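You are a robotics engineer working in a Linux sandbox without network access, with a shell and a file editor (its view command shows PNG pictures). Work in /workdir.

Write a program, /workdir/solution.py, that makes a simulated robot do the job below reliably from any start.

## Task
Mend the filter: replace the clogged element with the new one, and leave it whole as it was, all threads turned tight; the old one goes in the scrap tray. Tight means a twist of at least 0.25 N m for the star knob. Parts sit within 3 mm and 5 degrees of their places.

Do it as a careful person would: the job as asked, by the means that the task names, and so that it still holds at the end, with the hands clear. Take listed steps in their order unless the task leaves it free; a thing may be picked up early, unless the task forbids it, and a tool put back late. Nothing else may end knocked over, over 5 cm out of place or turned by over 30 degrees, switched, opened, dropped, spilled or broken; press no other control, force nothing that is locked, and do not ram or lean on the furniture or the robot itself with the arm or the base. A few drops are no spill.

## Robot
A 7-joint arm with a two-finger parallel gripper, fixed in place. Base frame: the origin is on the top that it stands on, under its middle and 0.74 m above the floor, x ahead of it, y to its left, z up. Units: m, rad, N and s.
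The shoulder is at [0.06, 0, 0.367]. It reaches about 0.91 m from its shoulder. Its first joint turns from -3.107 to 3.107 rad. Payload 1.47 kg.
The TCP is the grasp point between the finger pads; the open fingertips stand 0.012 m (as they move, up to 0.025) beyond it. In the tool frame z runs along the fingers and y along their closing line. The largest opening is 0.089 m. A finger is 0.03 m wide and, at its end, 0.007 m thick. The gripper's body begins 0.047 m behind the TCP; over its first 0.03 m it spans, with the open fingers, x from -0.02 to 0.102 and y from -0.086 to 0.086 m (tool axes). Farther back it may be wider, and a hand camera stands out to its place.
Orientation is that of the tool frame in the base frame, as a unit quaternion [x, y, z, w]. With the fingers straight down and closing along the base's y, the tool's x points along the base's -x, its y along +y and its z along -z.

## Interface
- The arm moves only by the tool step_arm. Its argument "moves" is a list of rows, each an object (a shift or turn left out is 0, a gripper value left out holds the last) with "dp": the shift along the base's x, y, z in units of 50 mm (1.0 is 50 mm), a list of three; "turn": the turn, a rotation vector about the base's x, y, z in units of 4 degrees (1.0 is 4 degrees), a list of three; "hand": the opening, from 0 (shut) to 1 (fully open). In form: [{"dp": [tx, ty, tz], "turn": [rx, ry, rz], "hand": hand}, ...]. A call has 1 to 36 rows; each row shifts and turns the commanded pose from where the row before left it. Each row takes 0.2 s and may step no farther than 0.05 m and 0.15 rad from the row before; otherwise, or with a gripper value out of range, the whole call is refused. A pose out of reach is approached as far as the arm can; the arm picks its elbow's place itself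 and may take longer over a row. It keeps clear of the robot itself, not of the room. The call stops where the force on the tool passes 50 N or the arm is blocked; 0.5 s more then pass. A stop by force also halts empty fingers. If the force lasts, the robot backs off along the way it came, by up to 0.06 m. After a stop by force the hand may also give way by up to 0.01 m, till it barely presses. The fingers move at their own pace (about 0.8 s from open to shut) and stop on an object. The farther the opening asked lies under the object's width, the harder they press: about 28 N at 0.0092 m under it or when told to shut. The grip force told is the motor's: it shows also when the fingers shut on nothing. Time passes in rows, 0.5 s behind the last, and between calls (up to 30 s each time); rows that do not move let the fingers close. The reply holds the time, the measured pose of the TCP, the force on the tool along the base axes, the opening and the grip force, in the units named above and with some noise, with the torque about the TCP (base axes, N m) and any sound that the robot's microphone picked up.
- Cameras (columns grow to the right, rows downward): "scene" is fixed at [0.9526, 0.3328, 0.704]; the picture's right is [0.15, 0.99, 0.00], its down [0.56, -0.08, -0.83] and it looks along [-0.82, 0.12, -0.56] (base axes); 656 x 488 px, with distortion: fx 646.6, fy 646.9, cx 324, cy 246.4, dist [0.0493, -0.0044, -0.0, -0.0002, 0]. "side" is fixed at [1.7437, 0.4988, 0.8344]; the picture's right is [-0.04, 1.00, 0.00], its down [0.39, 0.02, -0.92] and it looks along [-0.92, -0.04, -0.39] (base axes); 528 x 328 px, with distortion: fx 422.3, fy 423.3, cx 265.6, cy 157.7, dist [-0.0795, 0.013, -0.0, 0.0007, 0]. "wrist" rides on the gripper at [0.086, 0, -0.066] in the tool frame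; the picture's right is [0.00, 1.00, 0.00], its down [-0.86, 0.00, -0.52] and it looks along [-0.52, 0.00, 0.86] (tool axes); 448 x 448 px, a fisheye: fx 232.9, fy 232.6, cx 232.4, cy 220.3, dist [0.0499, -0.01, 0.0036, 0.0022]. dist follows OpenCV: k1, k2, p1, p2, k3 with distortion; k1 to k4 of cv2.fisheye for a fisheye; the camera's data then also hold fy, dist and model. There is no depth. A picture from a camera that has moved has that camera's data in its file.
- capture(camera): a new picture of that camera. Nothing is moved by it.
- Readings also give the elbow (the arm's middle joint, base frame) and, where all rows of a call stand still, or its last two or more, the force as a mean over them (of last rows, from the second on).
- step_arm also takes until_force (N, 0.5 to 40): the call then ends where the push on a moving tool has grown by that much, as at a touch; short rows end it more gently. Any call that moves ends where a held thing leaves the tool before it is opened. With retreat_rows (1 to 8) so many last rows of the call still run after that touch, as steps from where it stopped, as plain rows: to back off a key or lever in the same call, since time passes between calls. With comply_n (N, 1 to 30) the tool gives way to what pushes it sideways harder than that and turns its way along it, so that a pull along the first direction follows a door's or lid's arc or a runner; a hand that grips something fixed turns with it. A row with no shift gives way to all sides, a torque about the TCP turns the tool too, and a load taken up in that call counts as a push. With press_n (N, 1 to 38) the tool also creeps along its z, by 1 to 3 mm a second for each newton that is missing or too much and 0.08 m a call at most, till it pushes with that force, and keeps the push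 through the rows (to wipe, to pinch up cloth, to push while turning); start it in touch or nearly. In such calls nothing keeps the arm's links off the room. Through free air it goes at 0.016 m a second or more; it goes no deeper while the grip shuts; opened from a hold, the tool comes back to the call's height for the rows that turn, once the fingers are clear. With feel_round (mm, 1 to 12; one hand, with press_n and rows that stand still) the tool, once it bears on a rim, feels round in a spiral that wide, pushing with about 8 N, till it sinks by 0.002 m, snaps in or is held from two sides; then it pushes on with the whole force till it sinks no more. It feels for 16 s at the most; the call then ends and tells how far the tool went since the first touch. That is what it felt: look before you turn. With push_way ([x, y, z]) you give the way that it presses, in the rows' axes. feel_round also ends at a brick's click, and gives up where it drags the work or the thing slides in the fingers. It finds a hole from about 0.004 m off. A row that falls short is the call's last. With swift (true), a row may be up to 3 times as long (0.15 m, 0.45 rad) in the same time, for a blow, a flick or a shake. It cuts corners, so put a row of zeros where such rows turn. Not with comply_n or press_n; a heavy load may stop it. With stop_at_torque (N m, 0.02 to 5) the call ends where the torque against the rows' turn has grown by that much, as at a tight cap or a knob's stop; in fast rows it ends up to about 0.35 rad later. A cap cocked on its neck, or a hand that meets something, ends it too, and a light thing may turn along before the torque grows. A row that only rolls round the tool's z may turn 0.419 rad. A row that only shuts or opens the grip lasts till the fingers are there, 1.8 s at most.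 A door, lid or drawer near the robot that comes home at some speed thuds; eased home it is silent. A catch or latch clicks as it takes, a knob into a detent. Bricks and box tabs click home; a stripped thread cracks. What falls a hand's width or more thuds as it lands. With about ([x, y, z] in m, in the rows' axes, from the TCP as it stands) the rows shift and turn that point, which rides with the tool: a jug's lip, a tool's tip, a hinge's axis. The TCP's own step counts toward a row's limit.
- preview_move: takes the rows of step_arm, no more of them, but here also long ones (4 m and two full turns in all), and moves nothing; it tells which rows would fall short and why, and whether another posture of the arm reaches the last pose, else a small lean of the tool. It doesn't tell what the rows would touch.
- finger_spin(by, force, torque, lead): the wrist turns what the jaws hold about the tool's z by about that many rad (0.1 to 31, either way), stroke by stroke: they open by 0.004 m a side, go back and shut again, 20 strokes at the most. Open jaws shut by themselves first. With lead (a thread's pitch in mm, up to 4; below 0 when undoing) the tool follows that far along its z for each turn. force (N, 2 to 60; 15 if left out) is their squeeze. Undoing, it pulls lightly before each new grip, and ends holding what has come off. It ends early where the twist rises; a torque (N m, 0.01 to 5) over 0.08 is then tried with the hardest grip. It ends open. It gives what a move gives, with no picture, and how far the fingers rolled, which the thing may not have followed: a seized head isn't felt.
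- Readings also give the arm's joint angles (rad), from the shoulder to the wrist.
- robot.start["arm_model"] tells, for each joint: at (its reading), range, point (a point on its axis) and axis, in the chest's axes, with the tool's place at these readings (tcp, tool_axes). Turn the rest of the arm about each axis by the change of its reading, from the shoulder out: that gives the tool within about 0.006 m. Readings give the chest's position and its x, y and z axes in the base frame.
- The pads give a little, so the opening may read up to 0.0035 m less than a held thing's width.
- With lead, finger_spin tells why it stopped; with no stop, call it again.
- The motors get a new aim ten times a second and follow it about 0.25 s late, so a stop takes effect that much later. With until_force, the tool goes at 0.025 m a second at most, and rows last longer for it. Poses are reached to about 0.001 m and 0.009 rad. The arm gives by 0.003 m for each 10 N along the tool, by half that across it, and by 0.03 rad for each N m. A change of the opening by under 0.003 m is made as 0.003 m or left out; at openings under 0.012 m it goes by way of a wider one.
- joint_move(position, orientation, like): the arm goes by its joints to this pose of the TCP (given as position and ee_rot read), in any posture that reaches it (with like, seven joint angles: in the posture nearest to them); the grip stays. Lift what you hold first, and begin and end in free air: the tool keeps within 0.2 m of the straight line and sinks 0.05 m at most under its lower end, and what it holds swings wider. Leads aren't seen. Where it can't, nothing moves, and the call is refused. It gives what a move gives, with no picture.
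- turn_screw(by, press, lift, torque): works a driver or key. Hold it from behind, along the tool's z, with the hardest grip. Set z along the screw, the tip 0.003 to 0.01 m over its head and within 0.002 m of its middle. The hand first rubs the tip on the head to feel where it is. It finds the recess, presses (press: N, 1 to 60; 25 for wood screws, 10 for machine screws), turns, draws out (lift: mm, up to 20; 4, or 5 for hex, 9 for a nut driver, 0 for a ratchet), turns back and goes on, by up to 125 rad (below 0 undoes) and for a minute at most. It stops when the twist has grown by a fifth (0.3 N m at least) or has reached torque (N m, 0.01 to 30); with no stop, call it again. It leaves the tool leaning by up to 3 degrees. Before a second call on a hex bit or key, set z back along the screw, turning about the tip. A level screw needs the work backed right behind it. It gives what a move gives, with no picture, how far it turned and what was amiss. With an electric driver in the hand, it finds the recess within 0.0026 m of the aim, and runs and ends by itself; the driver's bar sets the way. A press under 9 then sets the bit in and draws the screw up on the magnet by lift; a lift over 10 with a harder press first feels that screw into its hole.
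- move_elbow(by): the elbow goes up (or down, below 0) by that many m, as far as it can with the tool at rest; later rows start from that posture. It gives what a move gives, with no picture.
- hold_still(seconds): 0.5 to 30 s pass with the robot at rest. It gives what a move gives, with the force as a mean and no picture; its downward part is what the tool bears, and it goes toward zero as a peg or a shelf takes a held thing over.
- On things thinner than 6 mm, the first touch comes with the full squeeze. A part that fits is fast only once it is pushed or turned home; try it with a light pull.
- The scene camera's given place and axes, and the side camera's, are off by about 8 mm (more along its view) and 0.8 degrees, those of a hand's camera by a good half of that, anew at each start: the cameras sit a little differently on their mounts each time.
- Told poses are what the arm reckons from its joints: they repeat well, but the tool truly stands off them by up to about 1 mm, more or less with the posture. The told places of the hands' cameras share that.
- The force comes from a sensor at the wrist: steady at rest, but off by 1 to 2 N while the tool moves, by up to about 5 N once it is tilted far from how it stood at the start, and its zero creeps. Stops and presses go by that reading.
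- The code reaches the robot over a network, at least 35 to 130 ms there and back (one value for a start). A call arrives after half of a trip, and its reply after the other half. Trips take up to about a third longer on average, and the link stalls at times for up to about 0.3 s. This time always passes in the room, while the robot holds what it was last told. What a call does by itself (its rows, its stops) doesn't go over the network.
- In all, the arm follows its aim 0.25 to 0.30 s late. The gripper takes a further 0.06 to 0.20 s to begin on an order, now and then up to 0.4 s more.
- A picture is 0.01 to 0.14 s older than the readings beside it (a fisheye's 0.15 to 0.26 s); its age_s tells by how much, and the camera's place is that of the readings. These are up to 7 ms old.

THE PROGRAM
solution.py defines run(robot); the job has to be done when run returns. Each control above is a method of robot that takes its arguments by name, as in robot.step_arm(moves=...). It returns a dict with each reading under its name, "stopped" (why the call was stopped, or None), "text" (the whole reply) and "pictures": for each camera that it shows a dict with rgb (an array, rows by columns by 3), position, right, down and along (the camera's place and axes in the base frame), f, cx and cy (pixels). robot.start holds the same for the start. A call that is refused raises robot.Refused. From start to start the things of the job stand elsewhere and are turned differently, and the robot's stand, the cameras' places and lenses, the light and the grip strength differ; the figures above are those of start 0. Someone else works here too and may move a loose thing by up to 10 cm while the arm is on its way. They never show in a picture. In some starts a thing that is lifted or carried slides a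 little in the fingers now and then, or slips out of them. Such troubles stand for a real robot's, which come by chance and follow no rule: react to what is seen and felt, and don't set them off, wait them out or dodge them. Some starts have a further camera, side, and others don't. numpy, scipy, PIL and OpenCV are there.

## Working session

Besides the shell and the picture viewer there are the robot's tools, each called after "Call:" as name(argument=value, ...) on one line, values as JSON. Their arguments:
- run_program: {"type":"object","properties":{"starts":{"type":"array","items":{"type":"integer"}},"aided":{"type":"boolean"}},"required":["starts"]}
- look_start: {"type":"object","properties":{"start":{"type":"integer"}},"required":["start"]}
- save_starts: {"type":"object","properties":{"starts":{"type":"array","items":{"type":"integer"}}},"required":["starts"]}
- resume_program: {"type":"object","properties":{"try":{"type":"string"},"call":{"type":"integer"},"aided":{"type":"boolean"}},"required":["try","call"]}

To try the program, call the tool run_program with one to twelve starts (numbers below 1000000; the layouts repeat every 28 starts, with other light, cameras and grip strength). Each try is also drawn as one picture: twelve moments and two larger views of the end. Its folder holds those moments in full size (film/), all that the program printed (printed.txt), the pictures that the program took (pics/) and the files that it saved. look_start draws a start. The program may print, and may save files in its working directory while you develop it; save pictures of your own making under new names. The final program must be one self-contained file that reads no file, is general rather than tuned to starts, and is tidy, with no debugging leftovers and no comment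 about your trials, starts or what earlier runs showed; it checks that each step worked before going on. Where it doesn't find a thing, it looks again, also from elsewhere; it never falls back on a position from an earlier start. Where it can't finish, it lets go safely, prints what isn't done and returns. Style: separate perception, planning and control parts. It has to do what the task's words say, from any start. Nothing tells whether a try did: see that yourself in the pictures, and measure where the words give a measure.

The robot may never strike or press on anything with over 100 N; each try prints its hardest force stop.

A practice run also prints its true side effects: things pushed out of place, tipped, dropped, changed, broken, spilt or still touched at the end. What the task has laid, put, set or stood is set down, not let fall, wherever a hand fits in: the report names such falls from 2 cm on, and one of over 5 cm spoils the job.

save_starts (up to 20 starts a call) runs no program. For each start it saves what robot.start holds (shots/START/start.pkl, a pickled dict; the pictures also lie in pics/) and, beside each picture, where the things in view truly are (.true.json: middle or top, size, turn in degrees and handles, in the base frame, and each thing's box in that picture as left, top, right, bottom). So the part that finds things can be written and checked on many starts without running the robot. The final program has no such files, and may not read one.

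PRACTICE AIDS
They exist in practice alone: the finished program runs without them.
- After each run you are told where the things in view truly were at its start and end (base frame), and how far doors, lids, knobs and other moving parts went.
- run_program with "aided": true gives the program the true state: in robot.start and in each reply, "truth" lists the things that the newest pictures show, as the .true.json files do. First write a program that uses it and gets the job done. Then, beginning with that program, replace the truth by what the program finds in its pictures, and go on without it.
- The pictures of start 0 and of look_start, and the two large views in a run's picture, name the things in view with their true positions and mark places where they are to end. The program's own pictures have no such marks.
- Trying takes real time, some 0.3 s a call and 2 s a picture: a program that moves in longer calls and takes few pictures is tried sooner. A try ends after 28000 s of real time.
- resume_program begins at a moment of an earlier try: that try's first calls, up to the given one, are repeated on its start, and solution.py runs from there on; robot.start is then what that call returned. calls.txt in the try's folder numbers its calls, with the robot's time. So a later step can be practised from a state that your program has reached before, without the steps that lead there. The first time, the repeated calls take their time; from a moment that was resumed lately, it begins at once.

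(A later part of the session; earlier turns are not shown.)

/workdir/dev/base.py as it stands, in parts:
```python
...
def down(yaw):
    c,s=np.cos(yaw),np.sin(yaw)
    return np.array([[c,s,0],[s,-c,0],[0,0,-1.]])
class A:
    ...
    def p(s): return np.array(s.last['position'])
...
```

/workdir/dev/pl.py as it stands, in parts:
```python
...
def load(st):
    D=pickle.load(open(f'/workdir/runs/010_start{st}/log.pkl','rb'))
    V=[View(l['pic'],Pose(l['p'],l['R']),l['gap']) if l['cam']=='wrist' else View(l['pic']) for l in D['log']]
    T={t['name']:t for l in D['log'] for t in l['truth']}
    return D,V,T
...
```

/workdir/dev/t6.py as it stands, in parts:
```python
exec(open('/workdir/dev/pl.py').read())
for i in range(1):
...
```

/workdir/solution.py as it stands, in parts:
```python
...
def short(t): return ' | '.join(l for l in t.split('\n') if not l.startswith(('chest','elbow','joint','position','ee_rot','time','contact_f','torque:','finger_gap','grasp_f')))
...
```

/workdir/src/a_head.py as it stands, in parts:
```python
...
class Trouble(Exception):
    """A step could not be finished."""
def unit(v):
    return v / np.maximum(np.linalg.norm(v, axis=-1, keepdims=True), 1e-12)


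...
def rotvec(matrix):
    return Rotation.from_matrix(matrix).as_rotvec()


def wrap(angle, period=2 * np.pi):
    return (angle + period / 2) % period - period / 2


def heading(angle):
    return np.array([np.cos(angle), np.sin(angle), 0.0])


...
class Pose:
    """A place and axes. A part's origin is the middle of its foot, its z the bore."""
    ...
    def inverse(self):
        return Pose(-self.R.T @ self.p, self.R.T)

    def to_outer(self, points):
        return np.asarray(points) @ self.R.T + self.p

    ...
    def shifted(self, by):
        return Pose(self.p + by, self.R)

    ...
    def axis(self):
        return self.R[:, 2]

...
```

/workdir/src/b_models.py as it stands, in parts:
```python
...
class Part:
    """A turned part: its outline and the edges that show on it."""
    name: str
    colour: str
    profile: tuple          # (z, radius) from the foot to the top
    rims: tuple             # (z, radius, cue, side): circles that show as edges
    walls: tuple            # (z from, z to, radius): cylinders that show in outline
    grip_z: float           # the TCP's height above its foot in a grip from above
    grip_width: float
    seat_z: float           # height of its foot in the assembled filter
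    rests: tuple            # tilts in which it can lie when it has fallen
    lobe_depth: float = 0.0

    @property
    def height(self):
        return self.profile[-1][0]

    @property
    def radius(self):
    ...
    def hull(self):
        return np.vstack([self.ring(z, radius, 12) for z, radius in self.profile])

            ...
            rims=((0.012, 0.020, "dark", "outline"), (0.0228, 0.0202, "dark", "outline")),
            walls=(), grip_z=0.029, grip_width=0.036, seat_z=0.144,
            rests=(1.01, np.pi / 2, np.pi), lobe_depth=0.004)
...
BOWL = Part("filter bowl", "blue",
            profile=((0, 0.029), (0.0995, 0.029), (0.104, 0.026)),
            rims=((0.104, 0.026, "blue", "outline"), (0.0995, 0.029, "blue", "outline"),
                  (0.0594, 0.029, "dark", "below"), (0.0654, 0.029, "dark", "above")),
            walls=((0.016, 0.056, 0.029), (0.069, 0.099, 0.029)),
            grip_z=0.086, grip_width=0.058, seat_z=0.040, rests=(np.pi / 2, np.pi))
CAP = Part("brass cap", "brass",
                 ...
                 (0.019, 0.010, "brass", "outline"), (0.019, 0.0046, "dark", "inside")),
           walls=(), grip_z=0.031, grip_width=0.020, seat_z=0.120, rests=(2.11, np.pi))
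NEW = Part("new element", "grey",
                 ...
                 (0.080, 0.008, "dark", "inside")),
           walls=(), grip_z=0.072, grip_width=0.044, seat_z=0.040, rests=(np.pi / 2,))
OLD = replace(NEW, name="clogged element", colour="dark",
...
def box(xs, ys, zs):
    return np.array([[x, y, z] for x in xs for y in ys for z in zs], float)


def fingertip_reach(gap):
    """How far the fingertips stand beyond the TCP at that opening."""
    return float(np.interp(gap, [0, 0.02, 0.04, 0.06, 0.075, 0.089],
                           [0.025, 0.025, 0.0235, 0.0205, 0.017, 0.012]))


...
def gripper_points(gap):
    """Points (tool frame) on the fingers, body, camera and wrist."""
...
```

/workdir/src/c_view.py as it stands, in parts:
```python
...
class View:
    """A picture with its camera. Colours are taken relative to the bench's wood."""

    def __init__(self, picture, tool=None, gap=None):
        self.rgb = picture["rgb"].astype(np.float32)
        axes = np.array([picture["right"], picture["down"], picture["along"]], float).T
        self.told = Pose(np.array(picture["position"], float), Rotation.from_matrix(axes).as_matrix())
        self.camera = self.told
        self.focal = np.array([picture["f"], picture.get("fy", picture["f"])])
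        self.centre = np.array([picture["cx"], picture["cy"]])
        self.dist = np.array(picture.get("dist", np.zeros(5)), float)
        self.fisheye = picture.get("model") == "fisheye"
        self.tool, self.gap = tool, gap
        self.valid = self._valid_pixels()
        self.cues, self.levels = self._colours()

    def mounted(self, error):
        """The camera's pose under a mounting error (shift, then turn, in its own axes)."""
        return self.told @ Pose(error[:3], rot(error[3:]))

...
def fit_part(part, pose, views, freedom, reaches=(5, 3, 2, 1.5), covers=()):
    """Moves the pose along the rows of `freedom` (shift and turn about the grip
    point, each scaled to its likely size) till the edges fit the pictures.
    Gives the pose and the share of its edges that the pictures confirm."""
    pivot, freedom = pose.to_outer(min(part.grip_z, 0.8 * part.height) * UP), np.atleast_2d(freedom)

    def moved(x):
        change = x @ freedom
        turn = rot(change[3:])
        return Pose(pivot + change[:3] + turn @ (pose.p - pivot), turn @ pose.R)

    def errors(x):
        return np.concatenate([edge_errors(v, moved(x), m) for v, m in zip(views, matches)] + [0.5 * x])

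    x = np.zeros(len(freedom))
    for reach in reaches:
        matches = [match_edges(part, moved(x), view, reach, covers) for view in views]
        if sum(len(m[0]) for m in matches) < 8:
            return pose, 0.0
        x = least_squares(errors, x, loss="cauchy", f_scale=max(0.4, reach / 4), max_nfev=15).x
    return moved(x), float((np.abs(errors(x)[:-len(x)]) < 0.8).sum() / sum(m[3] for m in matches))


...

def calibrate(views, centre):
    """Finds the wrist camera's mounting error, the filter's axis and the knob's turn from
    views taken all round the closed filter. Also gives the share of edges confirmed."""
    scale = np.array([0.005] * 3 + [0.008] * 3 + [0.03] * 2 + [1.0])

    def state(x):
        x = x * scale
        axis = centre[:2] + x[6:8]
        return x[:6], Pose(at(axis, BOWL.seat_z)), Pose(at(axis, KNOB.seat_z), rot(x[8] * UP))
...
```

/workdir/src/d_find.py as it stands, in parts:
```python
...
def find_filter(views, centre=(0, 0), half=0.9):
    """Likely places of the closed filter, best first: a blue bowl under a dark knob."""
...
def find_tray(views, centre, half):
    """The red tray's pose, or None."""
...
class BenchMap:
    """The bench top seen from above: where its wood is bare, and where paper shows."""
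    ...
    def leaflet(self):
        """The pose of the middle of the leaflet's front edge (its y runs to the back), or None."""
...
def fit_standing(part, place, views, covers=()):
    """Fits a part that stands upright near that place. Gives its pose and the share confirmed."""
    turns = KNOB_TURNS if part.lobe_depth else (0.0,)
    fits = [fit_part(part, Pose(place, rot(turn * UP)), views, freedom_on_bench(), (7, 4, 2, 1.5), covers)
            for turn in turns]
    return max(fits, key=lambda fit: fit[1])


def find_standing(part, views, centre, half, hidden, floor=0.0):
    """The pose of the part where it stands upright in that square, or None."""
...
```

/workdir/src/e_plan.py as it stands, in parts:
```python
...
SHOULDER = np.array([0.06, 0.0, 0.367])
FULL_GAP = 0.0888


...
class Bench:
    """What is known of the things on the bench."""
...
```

```bash
cd /workdir; df -h . | tail -1; cat runs/009_start0/calls.txt | tail -5 | cut -c1-250; ls runs/009_start0/pics | tail -6; cat runs/009_start0/pics/$(ls runs/009_start0/pics | grep wrist.json | tail -1)
python3 - <<'E'
import re
s=open('src/b_models.py').read()
s=s.replace('''    grip_z: float           # the TCP's height above its foot in a grip from above
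    grip_width: float
''','''    grip_z: float           # the TCP's height above its foot in a grip from above
    pinch_z: float          # the height on it at which the pads press
    grip_width: float
''')
s=s.replace("grip_z=0.029, grip_width","grip_z=0.029, pinch_z=0.017, grip_width").replace("grip_z=0.086, grip_width","grip_z=0.086, pinch_z=0.080, grip_width").replace("grip_z=0.031, grip_width","grip_z=0.031, pinch_z=0.013, grip_width").replace("grip_z=0.072, grip_width","grip_z=0.072, pinch_z=0.064, grip_width")
open('src/b_models.py','w').write(s)
s=open('src/c_view.py').read()
s=s.replace("pose.to_outer(min(part.grip_z, 0.8 * part.height) * UP)","pose.to_outer(part.pinch_z * UP)")
open('src/c_view.py','w').write(s)
E
cat >> src/e_plan.py <<'E'

    def clearance(self, tool, gap, held=None, ignore=()):
        """The least distance to anything from the hand and from what it holds, given as (part, grip)."""
        points = tool.to_outer(gripper_points(gap))
        wrist, back = tool.p - WRIST_LENGTH * tool.axis, unit(at(SHOULDER - tool.p, 0))
        points = np.vstack([points] + [wrist + step * back + (0.25 * step - 0.06) * UP for step in (0.08, 0.16, 0.24)])
        if held is not None:
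            points = np.vstack([points, (tool @ held[1]).to_outer(held[0].hull())])
        return float(self.distance(points, ignore).min())


def tool_pose(place, yaw, lean=0.0):
    """The fingers point down, the camera stands towards `yaw`, and the fingertips lean that way."""
    return Pose(np.array(place, float), rot(yaw * UP) @ rot([0, -lean, 0]) @ np.diag([1.0, -1.0, -1.0]))


def azimuth(place):
    return float(np.arctan2(place[1], place[0] - SHOULDER[0]))


def stance(tool):
    """A tool pose as seen from the shoulder: azimuth, distance, height, wrist twist and lean."""
    yaw = np.arctan2(tool.R[0, 1], -tool.R[1, 1])
    return np.array([azimuth(tool.p), np.linalg.norm((tool.p - SHOULDER)[:2]), tool.p[2],
                     wrap(azimuth(tool.p) - yaw), np.arctan2(tool.axis @ heading(yaw), -tool.axis[2])])


def from_stance(values):
    angle, distance, height, twist, lean = values
    return tool_pose(at(SHOULDER + distance * heading(angle), height), angle - twist, lean)


def twist_of(tool):
    return float(stance(tool)[3])


def spare_reach(tool):
    """How much farther the arm could stretch at that pose."""
    offset = tool.p - WRIST_LENGTH * tool.axis - SHOULDER
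    along = offset @ tool.axis
    return ARM_LENGTH - np.hypot(along, np.linalg.norm(offset - along * tool.axis) - WRIST_OFFSET)


def within_reach(tool):
    """The pose, drawn towards the robot as far as the arm's length asks."""
    while spare_reach(tool) < 0.012:
        tool = tool.shifted(0.005 * unit(at(SHOULDER - tool.p, 0)))
    return tool


def line(start, end, step=0.045, turn=0.14):
    """The rows' poses on the straight way between two poses."""
    shift, rotation = end.p - start.p, rotvec(end.R @ start.R.T)
    count = int(max(1, np.ceil(np.linalg.norm(shift) / step), np.ceil(np.linalg.norm(rotation) / turn)))
    return [Pose(start.p + share * shift, rot(share * rotation) @ start.R) for share in np.arange(1, count + 1) / count]


def sweep(start, end):
    """The rows' poses on a way round the robot's stand that keeps the wrist within its range."""
    first, last = stance(start), stance(end)
    change = np.abs(last - first)
    count = int(np.ceil(max(np.hypot(change[0] * max(first[1], last[1]), np.hypot(change[1], change[2])) / 0.04,
                            (change[0] + change[3] + change[4]) / 0.135, 1)))
    poses = [start] + [from_stance(first + share * (last - first)) for share in np.arange(1, count) / count] + [end]
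    return [pose for a, b in zip(poses, poses[1:]) for pose in line(a, b)]


def route(bench, start, end, gap, held=None):
    """Rows' poses from start to end: up, across at the lowest height that clears everything, and down."""
    below = 0.03 if held is None else start.p[2] - (start @ held[1]).to_outer(held[0].hull())[:, 2].min()
    lowest = max(start.p[2], end.p[2])
    if np.linalg.norm((end.p - start.p)[:2]) > 0.04:
        lowest = max(lowest, below + BOWL.height + 0.012)  # over anything that may have been moved
    for height in np.arange(lowest, max(lowest, 0.40) + 0.001, 0.015):
        up, over = (within_reach(Pose(at(pose.p, height), pose.R)) for pose in (start, end))
        across = sweep(up, over)
        if min(bench.clearance(pose, gap, held) for pose in across) > 0.009:
            break
    return line(start, up) * bool(height > start.p[2]) + across + line(over, end) * bool(height > end.p[2])


def opening_for(part):
    return min(FULL_GAP, part.grip_width + 0.028)


def grip_pose(part, pose, yaw, lean):
    """The tool's pose for a grip on the part with that yaw and lean, clear of what the part rests on."""
    tool = tool_pose(pose.to_outer(part.pinch_z * UP), yaw, lean)
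    tool = tool.shifted((part.pinch_z - part.grip_z) * tool.axis)
    tips = tool.to_outer(box((-0.015, 0.015), (0,), (fingertip_reach(part.grip_width),)))
    return tool.shifted(max(0.0, pose.to_outer(part.hull())[:, 2].min() + 0.003 - tips[:, 2].min()) * UP)


def pose_cost(bench, tool, part, lift=0.10):
    """How awkward it is to come down to that pose with open fingers; infinite where it can't be done."""
    _, _, _, twist, lean = stance(tool)
    if abs(twist) > MAX_TWIST or min(spare_reach(tool), spare_reach(tool.shifted(lift * UP))) < 0.012:
        return np.inf
    room = min(bench.clearance(tool.shifted(rise * UP), opening_for(part), ignore=[part]) for rise in (0, 0.03))
    if room < 0.002:
        return np.inf
    return 0.3 * abs(twist) + 4 * abs(lean) + 4 * (1 - min(room, 0.03) / 0.03) ** 2


def best_grip(bench, part, pose, leans=LEANS):
    """The tool's pose for the best grip on a standing part, or None. A star is taken across its flats."""
    yaws = pose.yaw + np.arange(6) * np.pi / 3 if part.lobe_depth else azimuth(pose.p) + np.arange(24) * np.pi / 12
    tools = [grip_pose(part, pose, yaw, lean) for yaw in yaws for lean in leans]
    costs = [pose_cost(bench, tool, part) for tool in tools]
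    return tools[int(np.argmin(costs))] if np.isfinite(min(costs)) else None


def holding_upright(grip, place, yaw):
    """The tool's pose, with that yaw, in which a part held so stands upright with its foot at the place."""
    R = tool_pose(place, yaw, np.arctan2(grip.axis[0], -grip.axis[2])).R
    return Pose(place - R @ grip.p, R)


def best_setting(bench, part, grip, place):
    """The cost and the tool's pose of the best way to stand a held part at the place."""
    tools = [holding_upright(grip, place, azimuth(place) + twist) for twist in np.arange(-4, 5) * np.pi / 6]
    return min(((pose_cost(bench, tool, part), tool) for tool in tools), key=lambda item: item[0])


def free_spots(bench, part, near):
    """Places on bare bench for the part, best first: near that point, in easy reach and apart from everything."""
    places, room = bench.chart.points[::2, ::2].reshape(-1, 3), bench.chart.room[::2, ::2].reshape(-1)
    places, room = places[room > 0.03], room[room > 0.03]
    room = np.minimum(room, bench.distance(places + 0.01 * UP, ignore=[part]))
    distance = np.linalg.norm((places - SHOULDER)[:, :2], axis=1)
    costs = np.linalg.norm((places - near)[:, :2], axis=1) + 3 * np.maximum(0.095 - room, 0)
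    costs += 2 * np.maximum(np.abs(distance - 0.5) - 0.09, 0)
    costs[(room < part.radius + 0.015) | (distance < 0.3) | (distance > 0.69)] = np.inf
    while np.isfinite(costs.min()):
        place = places[costs.argmin()]
        costs[np.linalg.norm(places - place, axis=1) < 0.05] = np.inf
        yield place
E
python3 - <<'E'
s=open('/workdir/src/e_plan.py').read()
s=s.replace('''FULL_GAP = 0.0888
''','''ARM_LENGTH, WRIST_LENGTH, WRIST_OFFSET = 0.649, 0.247, 0.076
FULL_GAP = 0.0888
MAX_TWIST = np.radians(152)
LEANS = np.radians([0, 12, 24, 36])
''')
open('/workdir/src/e_plan.py','w').write(s)
E
```

```text
/dev/vda        252G  1.7G   80G   2% /
187 390.4 s step_arm
188 391.9 s step_arm
189 392.0 s capture
190 392.9 s step_arm
191 393.8 s step_arm
203_wrist.json
203_wrist.png
206_wrist.json
206_wrist.png
213_wrist.json
213_wrist.png
{"position": [0.214, 0.5255, 0.2401], "right": [-0.291, 0.9567, -0.0014], "down": [0.8173, 0.2493, 0.5196], "along": [0.4975, 0.15, -0.8544], "f": 232.9, "cx": 232.4, "cy": 220.3, "fy": 232.6, "dist": [0.0499, -0.01, 0.0036, 0.0022], "model": "fisheye", "age_s": 0.228}
```

```bash
cd /workdir; cat > src/f_arm.py <<'E'


# ---------------------------------------------------------------------------
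# Control
# ---------------------------------------------------------------------------

class Arm:
    """Moves the arm and takes pictures. `aim` is the commanded pose, `pose` the measured one."""

    def __init__(self, robot):
        self.robot = robot
        self._read(robot.start)
        self.aim = self.pose
        self.fixed_cameras = [name for name in robot.start["pictures"] if name != "wrist"]
        self.mount = self.pose.inverse() @ View(robot.start["pictures"]["wrist"]).told
        self.mount_error = np.zeros(6)

    def _read(self, reply):
        self.pose = Pose(np.array(reply["position"]), Rotation.from_quat(reply["ee_rot"]).as_matrix())
        self.gap, self.stopped = reply["finger_gap"], reply["stopped"]
        self.force, self.torque = np.array(reply["contact_force"]), np.array(reply["torque"])

    def wrist_view(self):
        view = View(self.robot.capture(camera="wrist")["pictures"]["wrist"], self.mount, self.gap)
        view.camera = view.mounted(self.mount_error)
        return view

    def fixed_views(self):
        return [View(self.robot.capture(camera=name)["pictures"][name]) for name in self.fixed_cameras]

    def follow(self, poses, gap=None, still=0, **guards):
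        """Runs through the poses, a row each. False if the arm was stopped or fell short."""
        poses = list(poses) + [poses[-1]] * still
        for first in range(0, len(poses), 36):
            rows = []
            for pose in poses[first:first + 36]:
                rows.append({"dp": ((pose.p - self.aim.p) / 0.05).tolist(),
                             "turn": (np.degrees(rotvec(pose.R @ self.aim.R.T)).round(6) / 4).tolist()})
                self.aim = pose
            if gap is not None:
                rows[0]["hand"] = min(1.0, gap / FULL_GAP)
            self._read(self.robot.step_arm(moves=rows, **guards))
            if self.stopped or np.linalg.norm(self.pose.p - self.aim.p) > 0.008:
                self.aim = self.pose
                return False
        return True

    def move(self, target, **options):
        return self.follow(line(self.aim, target), **options)

    def lift(self, height, **options):
        return self.move(within_reach(self.aim.shifted(height * UP)), **options)

    def feel(self, target, force=3.5, **options):
        """Goes slowly to the target. True if something was touched on the way."""
        return not self.follow(line(self.aim, target, step=0.005), until_force=force, **options)

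    def settle(self, target):
        """Goes to the target nearby, and corrects what the joints' friction leaves."""
        for _ in range(3):
            self.move(target, still=2)
            if np.linalg.norm(self.pose.p - target.p) < 0.0005 and np.linalg.norm(rotvec(self.pose.R @ target.R.T)) < 0.006:
                break
            self.aim = self.pose
        self.aim = target

    def jump(self, target):
        """Goes to a pose in free air by the joints, and arrives with the elbow up."""
        like = [azimuth(target.p), 0.4, 0, 1.7, 0, 1.0, twist_of(target)]
        self._read(self.robot.joint_move(position=target.p.tolist(), like=like,
                                         orientation=Rotation.from_matrix(target.R).as_quat().tolist()))
        self.aim = self.pose if self.stopped else target
        return not self.stopped

    def set_gap(self, gap):
        self._read(self.robot.step_arm(moves=[{"hand": min(1.0, gap / FULL_GAP)}]))

    def roll(self, angle, rise=0.0, pace=0.4, **options):
        """Turns the hand about the vertical, anticlockwise from above, at `pace` rad a row."""
        count = int(np.ceil(abs(angle) / pace))
        shares = np.arange(1, count + 1) / count
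        return self.follow([Pose(self.aim.p + s * rise * UP, rot(s * angle * UP) @ self.aim.R) for s in shares], **options)

    def feel_for_hole(self, width_mm):
        """Lets what is held feel round for its hole and sink in."""
        self._read(self.robot.step_arm(moves=[{}] * 3, press_n=8, feel_round=width_mm, push_way=[0, 0, -1]))
        self.aim = self.pose
E
cat > src/g_job.py <<'E'


class Slipped(Exception):
    """The part is not, or no longer, in the hand."""


class Hand:
    """Takes parts, carries them and sets them down."""

    def __init__(self, arm, bench):
        self.arm, self.bench = arm, bench
        self.part = None    # what is held
        self.grip = None    # its pose in the tool frame

    def travel(self, target, gap=None):
        arm = self.arm
        held = None if self.part is None else (self.part, self.grip)
        arrived = arm.follow(route(self.bench, arm.aim, target, gap or arm.gap, held), gap=gap, still=2)
        self.check_hold()
        if not arrived:
            raise Trouble(f"the arm did not get through: {arm.stopped or 'out of reach'}")

    def check_hold(self):
        if self.part is not None and abs(self.arm.gap - self.part.grip_width) > 0.007:
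            self.part = None
            raise Slipped

    def close_on(self, part, pose):
        """Shuts the fingers on the part that stands at that pose."""
        self.arm.set_gap(0)
        self.part, self.grip = part, self.arm.pose.inverse() @ pose
        self.grip = Pose(self.grip.p * [1, 0, 1], self.grip.R)
        self.check_hold()
        self.bench.parts.pop(part, None)

    def look_at_grip(self):
        view = self.arm.wrist_view()
        pose, share = fit_held(self.part, self.grip, view)
        note("grip", self.part.name, (pose.p - self.grip.p) * 1e3, np.degrees(rotvec(pose.R @ self.grip.R.T)), share)
        return pose, share

    def let_go(self):
        """Opens the fingers and draws them clear."""
        part, pose = self.part, self.arm.pose @ self.grip
        self.arm.set_gap(opening_for(part))
        self.part, self.bench.parts[part] = None, pose
        self.arm.lift(pose.p[2] + part.height + 0.045 - self.arm.aim.p[2], still=2)

    def stand_at(self, place):
        """Stands the held part upright at the place."""
        cost, tool = best_setting(self.bench, self.part, self.grip, place)
        self.travel(tool.shifted(0.12 * UP))
        self.look_at_grip()
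        self.arm.move(tool.shifted(0.02 * UP))
        self.check_hold()
        touched = self.arm.feel(tool.shifted(-0.015 * UP))
        note("stand", self.part.name, touched, (self.arm.pose @ self.grip).p - place)
        self.check_hold()
        self.let_go()


class Job:
    def __init__(self, robot):
        self.arm = Arm(robot)
        self.bench = self.hand = None

    def look_round(self, place, height, direction):
        """Four views, a quarter turn apart, from above the place."""
        arm, views = self.arm, []
        arm.move(tool_pose(at(place, height), azimuth(place) - direction * 0.75 * np.pi), still=2)
        for quarter in range(4):
            if quarter:
                arm.roll(direction * np.pi / 2, still=2)
            views.append(arm.wrist_view())
        return views

    def survey(self):
        arm = self.arm
        place = find_filter(arm.fixed_views()[:1])[0]
        arm.jump(tool_pose(at(place, 0.36), azimuth(place) - 0.75 * np.pi))
        high = self.look_round(place, 0.36, 1)
        fixed = arm.fixed_views()
        place = find_filter(high, place, 0.1)[0]
        low = self.look_round(place, 0.21, -1)
        arm.mount_error, knob, share = calibrate(high + low, place)
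        chart = BenchMap(high + fixed[:1], knob.p)
        self.bench = bench = Bench(at(knob.p, 0), chart, chart.leaflet())
        self.hand = Hand(arm, bench)
        bench.tray = find_tray(high + fixed[:1], knob.p, 0.5)
        bench.parts = {part: Pose(at(knob.p, part.seat_z)) for part in (OLD, CAP, BOWL)}
        bench.parts[KNOB] = knob
        bench.parts[NEW] = find_standing(NEW, high + fixed[:1], knob.p, 0.45, bench.hidden)
        note("survey", knob.p, share, bench.tray.p, bench.parts[NEW].p)

    def stroke_start(self, knob, direction):
        """The grip across the knob's flats from which the wrist can turn a whole stroke."""
        yaw = azimuth(knob.p) - direction * STROKE / 2
        return tool_pose(knob.p + KNOB.grip_z * UP, yaw + wrap(knob.yaw - yaw, np.pi / 3))

    def thread_holds(self):
        """Pulls lightly at the knob."""
        start = self.arm.aim
        holds = self.arm.feel(start.shifted(0.008 * UP), 5)
        if holds:
            self.arm.move(start)
        return holds

    def next_stroke(self, direction):
        self.arm.set_gap(0.05)
        self.arm.roll(-direction * STROKE, still=1)
        self.arm.set_gap(0)

    def unscrew(self):
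        arm, hand, knob = self.arm, self.hand, self.bench.parts[KNOB]
        tool = self.stroke_start(knob, 1)
        hand.travel(tool.shifted(0.035 * UP), opening_for(KNOB))
        arm.feel(tool)
        arm.settle(tool)
        hand.close_on(KNOB, knob)
        hand.look_at_grip()
        for stroke in range(16):
            arm.roll(STROKE, STROKE_RISE)
            note("undo", stroke, arm.gap, arm.force, arm.torque)
            if not self.thread_holds():
                break
            self.next_stroke(1)
        self.strokes = stroke + 1
        hand.check_hold()

    def screw_on(self):
        arm, hand = self.arm, self.hand
        tool = holding_upright(hand.grip, at(self.bench.axis, ROD_TOP), azimuth(self.bench.axis) + STROKE / 2)
        hand.travel(tool.shifted(0.012 * UP))
        hand.look_at_grip()
        arm.settle(tool.shifted(0.006 * UP))
        arm.feel(tool.shifted(-0.012 * UP))
        note("knob down", (arm.pose @ hand.grip).p)
        arm.move(Pose(at(tool.p, arm.aim.p[2] - 0.001), tool.R), still=2)
        for stroke in range(16):
            free = arm.roll(-STROKE, -STROKE_RISE, pace=0.4 if stroke < self.strokes - 3 else 0.08, stop_at_torque=0.15)
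            note("do", stroke, free, arm.pose.p, arm.gap, arm.force, arm.torque)
            if not free:
                break
            if stroke < 3:
                start = arm.aim
                if not self.thread_holds():
                    note("not caught")
                    arm.roll(STROKE)
                    arm.feel(arm.aim.shifted(-0.02 * UP))
                    arm.move(Pose(at(tool.p, arm.aim.p[2] - 0.001), arm.aim.R), still=2)
                    continue
            self.next_stroke(-1)
        for _ in range(25):
            arm.roll(-0.02, still=2)
            note("tight", round(np.degrees(arm.pose.yaw), 1), arm.gap, arm.torque[2], arm.force[2])
            if abs(arm.torque[2]) > 0.45:
                break
        hand.let_go()

    def take_off(self, part, leans=LEANS):
        arm, hand, pose = self.arm, self.hand, self.bench.parts[part]
        tool = grip_pose(part, pose, azimuth(pose.p), leans[0])
        hand.travel(Pose(at(tool.p, max(tool.p[2], ROD_TOP) + 0.05), tool.R), opening_for(part))
        view = arm.wrist_view()
        note("on rod", part.name, fit_standing(part, pose.p, [view])[0].p - pose.p, fit_standing(part, pose.p, [view])[1])
        arm.move(tool.shifted(0.03 * UP))
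        arm.feel(tool)
        arm.settle(tool)
        hand.close_on(part, pose)
        hand.look_at_grip()
        if arm.feel(tool.shifted((ROD_TOP + 0.01 - part.seat_z) * UP), 12):
            note("stuck", arm.stopped)
        hand.check_hold()

    def park(self):
        hand = self.hand
        hand.stand_at(next(spot for spot in free_spots(self.bench, hand.part, self.bench.axis)
                           if np.isfinite(best_setting(self.bench, hand.part, hand.grip, spot)[0])))

    def fetch(self, part):
        arm, hand, bench = self.arm, self.hand, self.bench
        for attempt in range(5):
            pose = bench.parts[part]
            tool = best_grip(bench, part, pose)
            hand.travel(within_reach(tool.shifted(0.10 * UP)), opening_for(part))
            found = find_standing(part, [arm.wrist_view()], pose.p, 0.03, bench.hidden)
            note("hover", part.name, None if found is None else found.p - pose.p)
            if found is None:
                place = within_reach(tool_pose(at(pose.p, 0.32), 0)).p
                hand.travel(tool_pose(place, azimuth(place) - 0.75 * np.pi))
                found = find_standing(part, self.look_round(place, 0.32, 1) + arm.fixed_views()[:1], pose.p, 0.2, bench.hidden)
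                note("search", part.name, None if found is None else found.p - pose.p)
                if found is None:
                    raise Trouble("lost " + part.name)
                bench.parts[part] = found
                continue
            tool = best_grip(bench, part, found)
            hand.travel(tool.shifted(0.045 * UP))
            pose, share = fit_standing(part, found.p, [arm.wrist_view()])
            note("near", pose.p - found.p, share)
            if share < 0.5:
                continue
            _, _, _, twist, lean = stance(tool)
            yaw = azimuth(tool.p) - twist
            tool = grip_pose(part, pose, yaw + (wrap(pose.yaw - yaw, np.pi / 3) if part.lobe_depth else 0), lean)
            arm.feel(tool)
            arm.settle(tool)
            seen, share = fit_standing(part, pose.p, [arm.wrist_view()])
            note("round", seen.p - pose.p, share)
            hand.close_on(part, pose)
            hand.look_at_grip()
            return

    def seat(self):
        arm, hand, part = self.arm, self.hand, self.hand.part
        tool = holding_upright(hand.grip, at(self.bench.axis, part.seat_z), azimuth(self.bench.axis))
        above = tool.shifted((ROD_TOP + 0.008 - part.seat_z) * UP)
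        hand.travel(above.shifted(0.01 * UP))
        hand.look_at_grip()
        arm.settle(above)
        for attempt in range(3):
            touched = arm.feel(Pose(at(arm.aim.p, tool.p[2] - 0.006), tool.R), 4)
            note("seat", part.name, touched, arm.pose.p - tool.p)
            if arm.pose.p[2] - tool.p[2] < 0.003:
                break
            arm.feel_for_hole(3)
            note("felt", arm.pose.p - tool.p, arm.stopped)
        hand.let_go()
        arm.wrist_view()

    def do(self):
        self.survey()
        self.unscrew()
        self.park()
        for part in (BOWL, CAP):
            self.take_off(part)
            self.park()
        place = at(self.bench.tray.p, TRAY_FLOOR)
        pose = self.bench.parts[OLD]
        costs = [best_setting(self.bench, OLD, grip_pose(OLD, pose, 0, lean).inverse() @ pose, place)[0] for lean in LEANS]
        self.take_off(OLD, [LEANS[int(np.argmin(costs))]])
        self.hand.stand_at(place)
        for part in (NEW, CAP, BOWL):
            self.fetch(part)
            self.seat()
        self.fetch(KNOB)
        self.screw_on()
        self.arm.lift(0.08)


STROKE = np.radians(240)
STROKE_RISE = PITCH * STROKE / (2 * np.pi)


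def run(robot):
    try:
        Job(robot).do()
    except Slipped:
        note("SLIPPED")
        robot.hold_still(seconds=2)
        robot.capture(camera="wrist"), robot.capture(camera="scene")
E
python3 - <<'E'
s=open('/workdir/src/c_view.py').read()
s=s.replace("def __init__(self, picture, tool=None, gap=None):","def __init__(self, picture, mount=None, gap=None):")
s=s.replace("self.tool, self.gap = tool, gap","self.tool, self.gap = None if mount is None else self.told @ mount.inverse(), gap")
s=s.replace('''def calibrate(''','''def fit_held(part, grip, view):
    """The held part's pose in the tool frame, fitted from `grip` on, and the share confirmed."""
    x, y, z = view.tool.R.T
    pose = view.tool @ grip
    freedom = [[*0.003 * x, 0, 0, 0], [*0.001 * y, 0, 0, 0], [*0.003 * z, 0, 0, 0],
               [0, 0, 0, *0.05 * y], [0, 0, 0, *0.1 * pose.axis * bool(part.lobe_depth)]]
    pose, share = fit_part(part, pose, [view], freedom)
    return view.tool.inverse() @ pose, share


def calibrate(''')
open('/workdir/src/c_view.py','w').write(s)
E
cat > dev/logger.py <<'E'


import pickle as _pickle, traceback as _tb, os as _os, zlib as _zlib
_NOTES = []
_ROBOT = None
def _fmt(x):
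    if isinstance(x, np.ndarray): return '[' + ' '.join('%.4f' % v if abs(x).max() < 1.0 else '%.2f' % v for v in x.ravel()) + ']'
    if isinstance(x, float): return '%.3f' % x
    return str(x)[:110]
def note(*a):
    line = '%3d %5.1f ' % (_ROBOT.n, _ROBOT.time) + ' '.join(map(_fmt, a))
    if _ROBOT.replay: print(line)
    else: open('notes.txt', 'a').write(line + '\n')
def _pack(reply):
    reply = dict(reply)
    reply['pictures'] = {k: dict(v, rgb=cv2.imencode('.png', v['rgb'])[1]) for k, v in (reply.get('pictures') or {}).items()}
    return reply
class _Logged:
    replay = False
    def __init__(s, robot):
        s.r = robot; s.start = robot.start; s.Refused = robot.Refused; s.n = 0; s.time = robot.start['time']
        s.f = open('log.pkl', 'wb'); _pickle.dump(('start', {}, _pack(s.start)), s.f)
    def __getattr__(s, name):
        def call(**kw):
            try: reply = getattr(s.r, name)(**kw)
            except s.Refused as e:
                _pickle.dump((name, kw, str(e)), s.f); s.f.flush(); note('REFUSED', name, str(e)); raise
            s.n += 1; s.time = reply.get('time', s.time)
            _pickle.dump((name, kw, _pack(reply)), s.f); s.f.flush()
            return reply
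        return call
_run = run
def run(robot):
    global _ROBOT
    _ROBOT = robot if getattr(robot, 'replay', False) else _Logged(robot)
    try: _run(_ROBOT)
    except Exception:
        if _ROBOT.replay: raise
        note('EXC'); open('notes.txt', 'a').write(_tb.format_exc()); print(_tb.format_exc()[-500:])
E
cat > dev/build.py <<'E'
import glob,sys,re
src=''.join(open(f).read() for f in sorted(glob.glob('/workdir/src/[a-z]_*.py')))
if 'dev' in sys.argv: src+=open('/workdir/dev/logger.py').read()
else: src=re.sub(r'(?m)^ *note\(.*\n','',src)
compile(src,'solution.py','exec')
open('/workdir/solution.py','w').write(src); print(len(src.splitlines()),'lines')
E
python3 dev/build.py dev; python3 -m pyflakes solution.py 2>&1 | head
```

```text
1166 lines
python3.13: No module named pyflakes
```

Call:
run_program(starts=[1,2,5,8], aided=true)

```text
start 1: the program crashed; ended at 18 s after 21 calls; force stops 0; side effects: none; picture: runs/011_start1/film.png
truly, at the start (base frame, m): new element middle [0.178, -0.686, 0.04], turned -46.0 degrees; filter bowl middle [0.23, -0.55, 0.092], turned -90.0 degrees; star knob middle [0.23, -0.55, 0.156], turned -90.0 degrees; scrap tray top [0.25, -0.33, 0.004], turned -90.0 degrees
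truly, at the end (base frame, m): new element middle [0.178, -0.686, 0.04], turned -46.0 degrees; filter bowl middle [0.23, -0.55, 0.092], turned -90.0 degrees; star knob middle [0.23, -0.55, 0.156], turned -90.0 degrees; scrap tray top [0.25, -0.33, 0.004], turned -90.0 degrees; scrap tray middle [0.25, -0.33, 0.018], turned -90.0 degrees; coolant filter leaflet middle [0.603, -0.427, 0.133], turned -97.0 degrees
Traceback (most recent call last):
  File "solution.py", line 1163, in run
    try: _run(_ROBOT)
         ~~~~^^^^^^^^
  File "solution.py", line 1123, in run
    Job(robot).do()
    ~~~~~~~~~~~~~^^
  File "solution.py", line 1098, in do
    self.survey()
    ~~~~~~~~~~~^^
  File "solution.py", line 959, in survey
    note("survey", knob.p, share, bench.tray.p, bench.parts[NEW].p)
    ~~~~^^^^^^^^^^^^^^^^^^^^^^^^^^^^^^^^^^^^^^^^^^^^^^^^^^^^^^^^^^^
  File "solution.py", line 1138, in note
    line = '%3d %5.1f ' % (_ROBOT.n, _ROBOT.time) + ' '.join(map(_fmt, a))
           ~~~~~~~~~~~~~^~~~~~~~~~~~~~~~~~~~~~~~~
TypeError: %d format: a real number is required, not function

start 2: the program crashed; ended at 18 s after 21 calls; force stops 0; side effects: none; picture: runs/011_start2/film.png
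truly, at the start (base frame, m): new element middle [0.311, -0.602, 0.04], turned 130.0 degrees; filter bowl middle [0.18, -0.6, 0.092], turned -90.0 degrees; star knob middle [0.18, -0.6, 0.156], turned -90.0 degrees; scrap tray top [0.2, -0.38, 0.004], turned -90.0 degrees; scrap tray middle [0.2, -0.38, 0.018], turned -90.0 degrees
truly, at the end (base frame, m): new element middle [0.311, -0.602, 0.04], turned 130.0 degrees; filter bowl middle [0.18, -0.6, 0.092], turned -90.0 degrees; star knob middle [0.18, -0.6, 0.156], turned -90.0 degrees; scrap tray top [0.2, -0.38, 0.004], turned -90.0 degrees; scrap tray middle [0.2, -0.38, 0.018], turned -90.0 degrees; coolant filter leaflet middle [0.538, -0.469, 0.133], turned -79.0 degrees
Traceback (most recent call last):
  File "solution.py", line 1163, in run
    try: _run(_ROBOT)
         ~~~~^^^^^^^^
  File "solution.py", line 1123, in run
    Job(robot).do()
    ~~~~~~~~~~~~~^^
  File "solution.py", line 1098, in do
    self.survey()
    ~~~~~~~~~~~^^
  File "solution.py", line 959, in survey
    note("survey", knob.p, share, bench.tray.p, bench.parts[NEW].p)
    ~~~~^^^^^^^^^^^^^^^^^^^^^^^^^^^^^^^^^^^^^^^^^^^^^^^^^^^^^^^^^^^
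  File "solution.py", line 1138, in note
    line = '%3d %5.1f ' % (_ROBOT.n, _ROBOT.time) + ' '.join(map(_fmt, a))
           ~~~~~~~~~~~~~^~~~~~~~~~~~~~~~~~~~~~~~~
TypeError: %d format: a real number is required, not function

start 5: the program crashed; ended at 22 s after 21 calls; force stops 0; side effects: none; picture: runs/011_start5/film.png
truly, at the start (base frame, m): new element middle [0.591, -0.337, 0.04], turned 165.0 degrees; filter bowl middle [0.445, -0.262, 0.092], turned -45.0 degrees; star knob middle [0.445, -0.262, 0.156], turned -45.0 degrees; scrap tray top [0.304, -0.092, 0.004], turned -45.0 degrees; coolant filter leaflet middle [0.607, 0.014, 0.133], turned -41.0 degrees; scrap tray middle [0.304, -0.092, 0.018], turned -45.0 degrees
truly, at the end (base frame, m): new element middle [0.591, -0.337, 0.04], turned 165.0 degrees; filter bowl middle [0.445, -0.262, 0.092], turned -45.0 degrees; star knob middle [0.445, -0.262, 0.156], turned -45.0 degrees; scrap tray top [0.304, -0.092, 0.004], turned -45.0 degrees; scrap tray middle [0.304, -0.092, 0.018], turned -45.0 degrees; coolant filter leaflet middle [0.607, 0.014, 0.133], turned -41.0 degrees
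Traceback (most recent call last):
  File "solution.py", line 1163, in run
    try: _run(_ROBOT)
         ~~~~^^^^^^^^
  File "solution.py", line 1123, in run
    Job(robot).do()
    ~~~~~~~~~~~~~^^
  File "solution.py", line 1098, in do
    self.survey()
    ~~~~~~~~~~~^^
  File "solution.py", line 959, in survey
    note("survey", knob.p, share, bench.tray.p, bench.parts[NEW].p)
    ~~~~^^^^^^^^^^^^^^^^^^^^^^^^^^^^^^^^^^^^^^^^^^^^^^^^^^^^^^^^^^^
  File "solution.py", line 1138, in note
    line = '%3d %5.1f ' % (_ROBOT.n, _ROBOT.time) + ' '.join(map(_fmt, a))
           ~~~~~~~~~~~~~^~~~~~~~~~~~~~~~~~~~~~~~~
TypeError: %d format: a real number is required, not function

start 8: the program crashed; ended at 20 s after 21 calls; force stops 0; side effects: none; picture: runs/011_start8/film.png
truly, at the start (base frame, m): new element middle [0.604, 0.392, 0.04], turned 20.0 degrees; filter bowl middle [0.438, 0.41, 0.092], turned 45.0 degrees; star knob middle [0.438, 0.41, 0.156], turned 45.0 degrees; scrap tray top [0.269, 0.269, 0.004], turned 45.0 degrees; coolant filter leaflet middle [0.171, 0.511, 0.133], turned 53.0 degrees; scrap tray middle [0.269, 0.269, 0.018], turned 45.0 degrees
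truly, at the end (base frame, m): new element middle [0.604, 0.392, 0.04], turned 20.0 degrees; filter bowl middle [0.438, 0.41, 0.092], turned 45.0 degrees; star knob middle [0.438, 0.41, 0.156], turned 45.0 degrees; scrap tray top [0.269, 0.269, 0.004], turned 45.0 degrees; scrap tray middle [0.269, 0.269, 0.018], turned 45.0 degrees; coolant filter leaflet middle [0.171, 0.511, 0.133], turned 53.0 degrees
Traceback (most recent call last):
  File "solution.py", line 1163, in run
    try: _run(_ROBOT)
         ~~~~^^^^^^^^
  File "solution.py", line 1123, in run
    Job(robot).do()
    ~~~~~~~~~~~~~^^
  File "solution.py", line 1098, in do
    self.survey()
    ~~~~~~~~~~~^^
  File "solution.py", line 959, in survey
    note("survey", knob.p, share, bench.tray.p, bench.parts[NEW].p)
    ~~~~^^^^^^^^^^^^^^^^^^^^^^^^^^^^^^^^^^^^^^^^^^^^^^^^^^^^^^^^^^^
  File "solution.py", line 1138, in note
    line = '%3d %5.1f ' % (_ROBOT.n, _ROBOT.time) + ' '.join(map(_fmt, a))
           ~~~~~~~~~~~~~^~~~~~~~~~~~~~~~~~~~~~~~~
TypeError: %d format: a real number is required, not function
```

```bash
cd /workdir; sed -i "s/if getattr(robot, 'replay', False) else/if getattr(robot, 'replay', False) is True else/" dev/logger.py
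cat > dev/rp.py <<'E'
# replay helpers: L=log('012_start1') ; replay(L)
import glob,pickle,json,time,sys
exec(''.join(open(f).read() for f in sorted(glob.glob('/workdir/src/[a-z]_*.py')))+open('/workdir/dev/logger.py').read())
exec(open('/workdir/dev/pl.py').read().split('STS=')[1].split('\n',1)[1])
np.set_printoptions(precision=2,suppress=True,linewidth=170)
def log(name):
    L=[]; f=open(glob.glob(f'/workdir/runs/{name}')[0]+'/log.pkl','rb')
    while True:
        try: L.append(pickle.load(f))
        except Exception: break
    return L
def unpack(r):
    r=dict(r); r['pictures']={k:dict(v,rgb=cv2.imdecode(v['rgb'],1)) for k,v in r['pictures'].items()}; return r
class End(BaseException): pass
class Fake:
    replay=True
    class Refused(Exception): pass
    def __init__(s,L,upto=None): s.L=L; s.start=unpack(L[0][2]); s.n=0; s.i=0; s.time=0.; s.upto=upto or len(L)-1
    def __getattr__(s,name):
        def call(**kw):
            s.i+=1
            if s.i>s.upto: raise End('end of log')
            n,k,r=s.L[s.i]
            if n!=name: raise End(f'diverged at {s.i}: {name} vs {n}')
            if isinstance(r,str): raise s.Refused(r)
            s.n+=1; s.time=r.get('time',s.time); return unpack(r)
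        return call
def job_at(L,upto=None,quiet=False):
    global _ROBOT
    _ROBOT=Fake(L,upto); j=Job(_ROBOT)
    try: j.do()
    except End as e: print(e)
    return j
def view_at(L,i,error=np.zeros(6)):
    st=L[0][2]; mount=Pose(np.array(st['position']),Rotation.from_quat(st['ee_rot']).as_matrix()).inverse()@View(unpack(st)['pictures']['wrist']).told
    gap=next(L[k][2]['finger_gap'] for k in range(i,-1,-1) if not isinstance(L[k][2],str) and 'finger_gap' in L[k][2])
    (cam,p),=unpack(L[i][2])['pictures'].items()
    if cam!='wrist': return View(p)
    v=View(p,mount,gap); v.camera=v.mounted(error); return v
def truth(L,i): return {t['name']:t for t in L[i][2].get('truth',[]) if 'centre' in t}
E
cat > dev/calls.py <<'E'
import sys,pickle,glob,numpy as np
f=open(glob.glob(f'/workdir/runs/{sys.argv[1]}')[0]+'/log.pkl','rb'); L=[]
while True:
    try: L.append(pickle.load(f))
    except Exception: break
a=int(sys.argv[2]); b=int(sys.argv[3]) if len(sys.argv)>3 else len(L)
if a<0: a+=len(L)
for i in range(a,min(b+1,len(L))):
    n,k,r=L[i]
    if isinstance(r,str): print(i,n,'REFUSED',r[:200]); continue
    if n=='capture':
        print(i,'cap',k['camera'],*['| %s %s t%s'%(t['name'].split()[-1][:4],t['centre'],t['tilt']) for t in r.get('truth',[]) if 'centre' in t and len(sys.argv)>4 and any(w in t['name'] for w in sys.argv[4:])]); continue
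    if 'position' not in r: print(i,n,r['text'][:150]); continue
    print(i,n[:4],len(k.get('moves',[])),{x:y for x,y in k.items() if x not in('moves','position','orientation','like')} or '',r['time'],r['position'],'q7 %.2f'%r['joint angles'][6],'F',r['contact_force'],'T',r['torque'][2],r['finger_gap'],r['grasp_force'],(r['stopped'] or '')[:45],*[l[:90] for l in r['text'].split('\n') if any(w in l for w in('sound','reach','heard','felt'))])
E
python3 dev/build.py dev
```

```text
1166 lines
```

Call:
run_program(starts=[1,5,8], aided=true)

```text
start 1: the program ran to its end; ended at 457 s after 280 calls; force stops 0; side effects: none; picture: runs/012_start1/film.png
truly, at the start (base frame, m): new element middle [0.178, -0.686, 0.04], turned -46.0 degrees; filter bowl middle [0.23, -0.55, 0.092], turned -90.0 degrees; star knob middle [0.23, -0.55, 0.156], turned -90.0 degrees; scrap tray top [0.25, -0.33, 0.004], turned -90.0 degrees
truly, at the end (base frame, m): new element middle [0.23, -0.55, 0.08], turned -39.0 degrees; filter bowl middle [0.229, -0.55, 0.092], turned -90.0 degrees; star knob middle [0.23, -0.55, 0.156], turned -127.0 degrees; clogged element middle [0.252, -0.325, 0.044], turned -76.0 degrees; scrap tray top [0.25, -0.33, 0.004], turned -90.0 degrees; scrap tray middle [0.25, -0.33, 0.018], turned -90.0 degrees; coolant filter leaflet middle [0.603, -0.427, 0.133], turned -97.0 degrees

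start 5: the program ran to its end; ended at 507 s after 287 calls; force stops 0; side effects: none; picture: runs/012_start5/film.png
truly, at the start (base frame, m): new element middle [0.591, -0.337, 0.04], turned 165.0 degrees; filter bowl middle [0.445, -0.262, 0.092], turned -45.0 degrees; star knob middle [0.445, -0.262, 0.156], turned -45.0 degrees; scrap tray top [0.304, -0.092, 0.004], turned -45.0 degrees; coolant filter leaflet middle [0.607, 0.014, 0.133], turned -41.0 degrees; scrap tray middle [0.304, -0.092, 0.018], turned -45.0 degrees
truly, at the end (base frame, m): new element middle [0.445, -0.262, 0.08], turned 162.0 degrees; filter bowl middle [0.445, -0.261, 0.092], turned -46.0 degrees; star knob middle [0.445, -0.262, 0.156], turned 27.0 degrees; clogged element middle [0.299, -0.09, 0.044], turned -36.0 degrees; scrap tray top [0.304, -0.092, 0.004], turned -45.0 degrees; scrap tray middle [0.304, -0.092, 0.018], turned -45.0 degrees; coolant filter leaflet middle [0.607, 0.014, 0.133], turned -41.0 degrees

start 8: the program ran to its end; ended at 210 s after 133 calls; force stops 1, the hardest at 50 N; side effects: filter leaflet is still touched; picture: runs/012_start8/film.png
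truly, at the start (base frame, m): new element middle [0.604, 0.392, 0.04], turned 20.0 degrees; filter bowl middle [0.438, 0.41, 0.092], turned 45.0 degrees; star knob middle [0.438, 0.41, 0.156], turned 45.0 degrees; scrap tray top [0.269, 0.269, 0.004], turned 45.0 degrees; coolant filter leaflet middle [0.171, 0.511, 0.133], turned 53.0 degrees; scrap tray middle [0.269, 0.269, 0.018], turned 45.0 degrees
truly, at the end (base frame, m): new element middle [0.604, 0.392, 0.04], turned 20.0 degrees; brass end cap middle [0.299, 0.429, 0.01], turned 58.0 degrees; filter bowl middle [0.568, 0.3, 0.052], turned 28.0 degrees; star knob middle [0.468, 0.239, 0.012], turned -117.0 degrees; clogged element middle [0.269, 0.27, 0.044], turned 50.0 degrees; scrap tray top [0.269, 0.269, 0.004], turned 45.0 degrees; coolant filter leaflet middle [0.052, 0.652, 0.144], turned 45.0 degrees
ion.py", line 1051, in fetch
    hand.travel(within_reach(tool.shifted(0.10 * UP)), opening_for(part))
    ~~~~~~~~~~~^^^^^^^^^^^^^^^^^^^^^^^^^^^^^^^^^^^^^^^^^^^^^^^^^^^^^^^^^^
  File "solution.py", line 887, in travel
    raise Trouble(f"the arm did not get through: {arm.stopped or 'out of reach'}")
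<run_path>.Trouble: the arm did not get through: stopped in row 18: the force on the tool passed its limit at 50 N (the readings are from after the stop); the commanded pose is now the measured one
```

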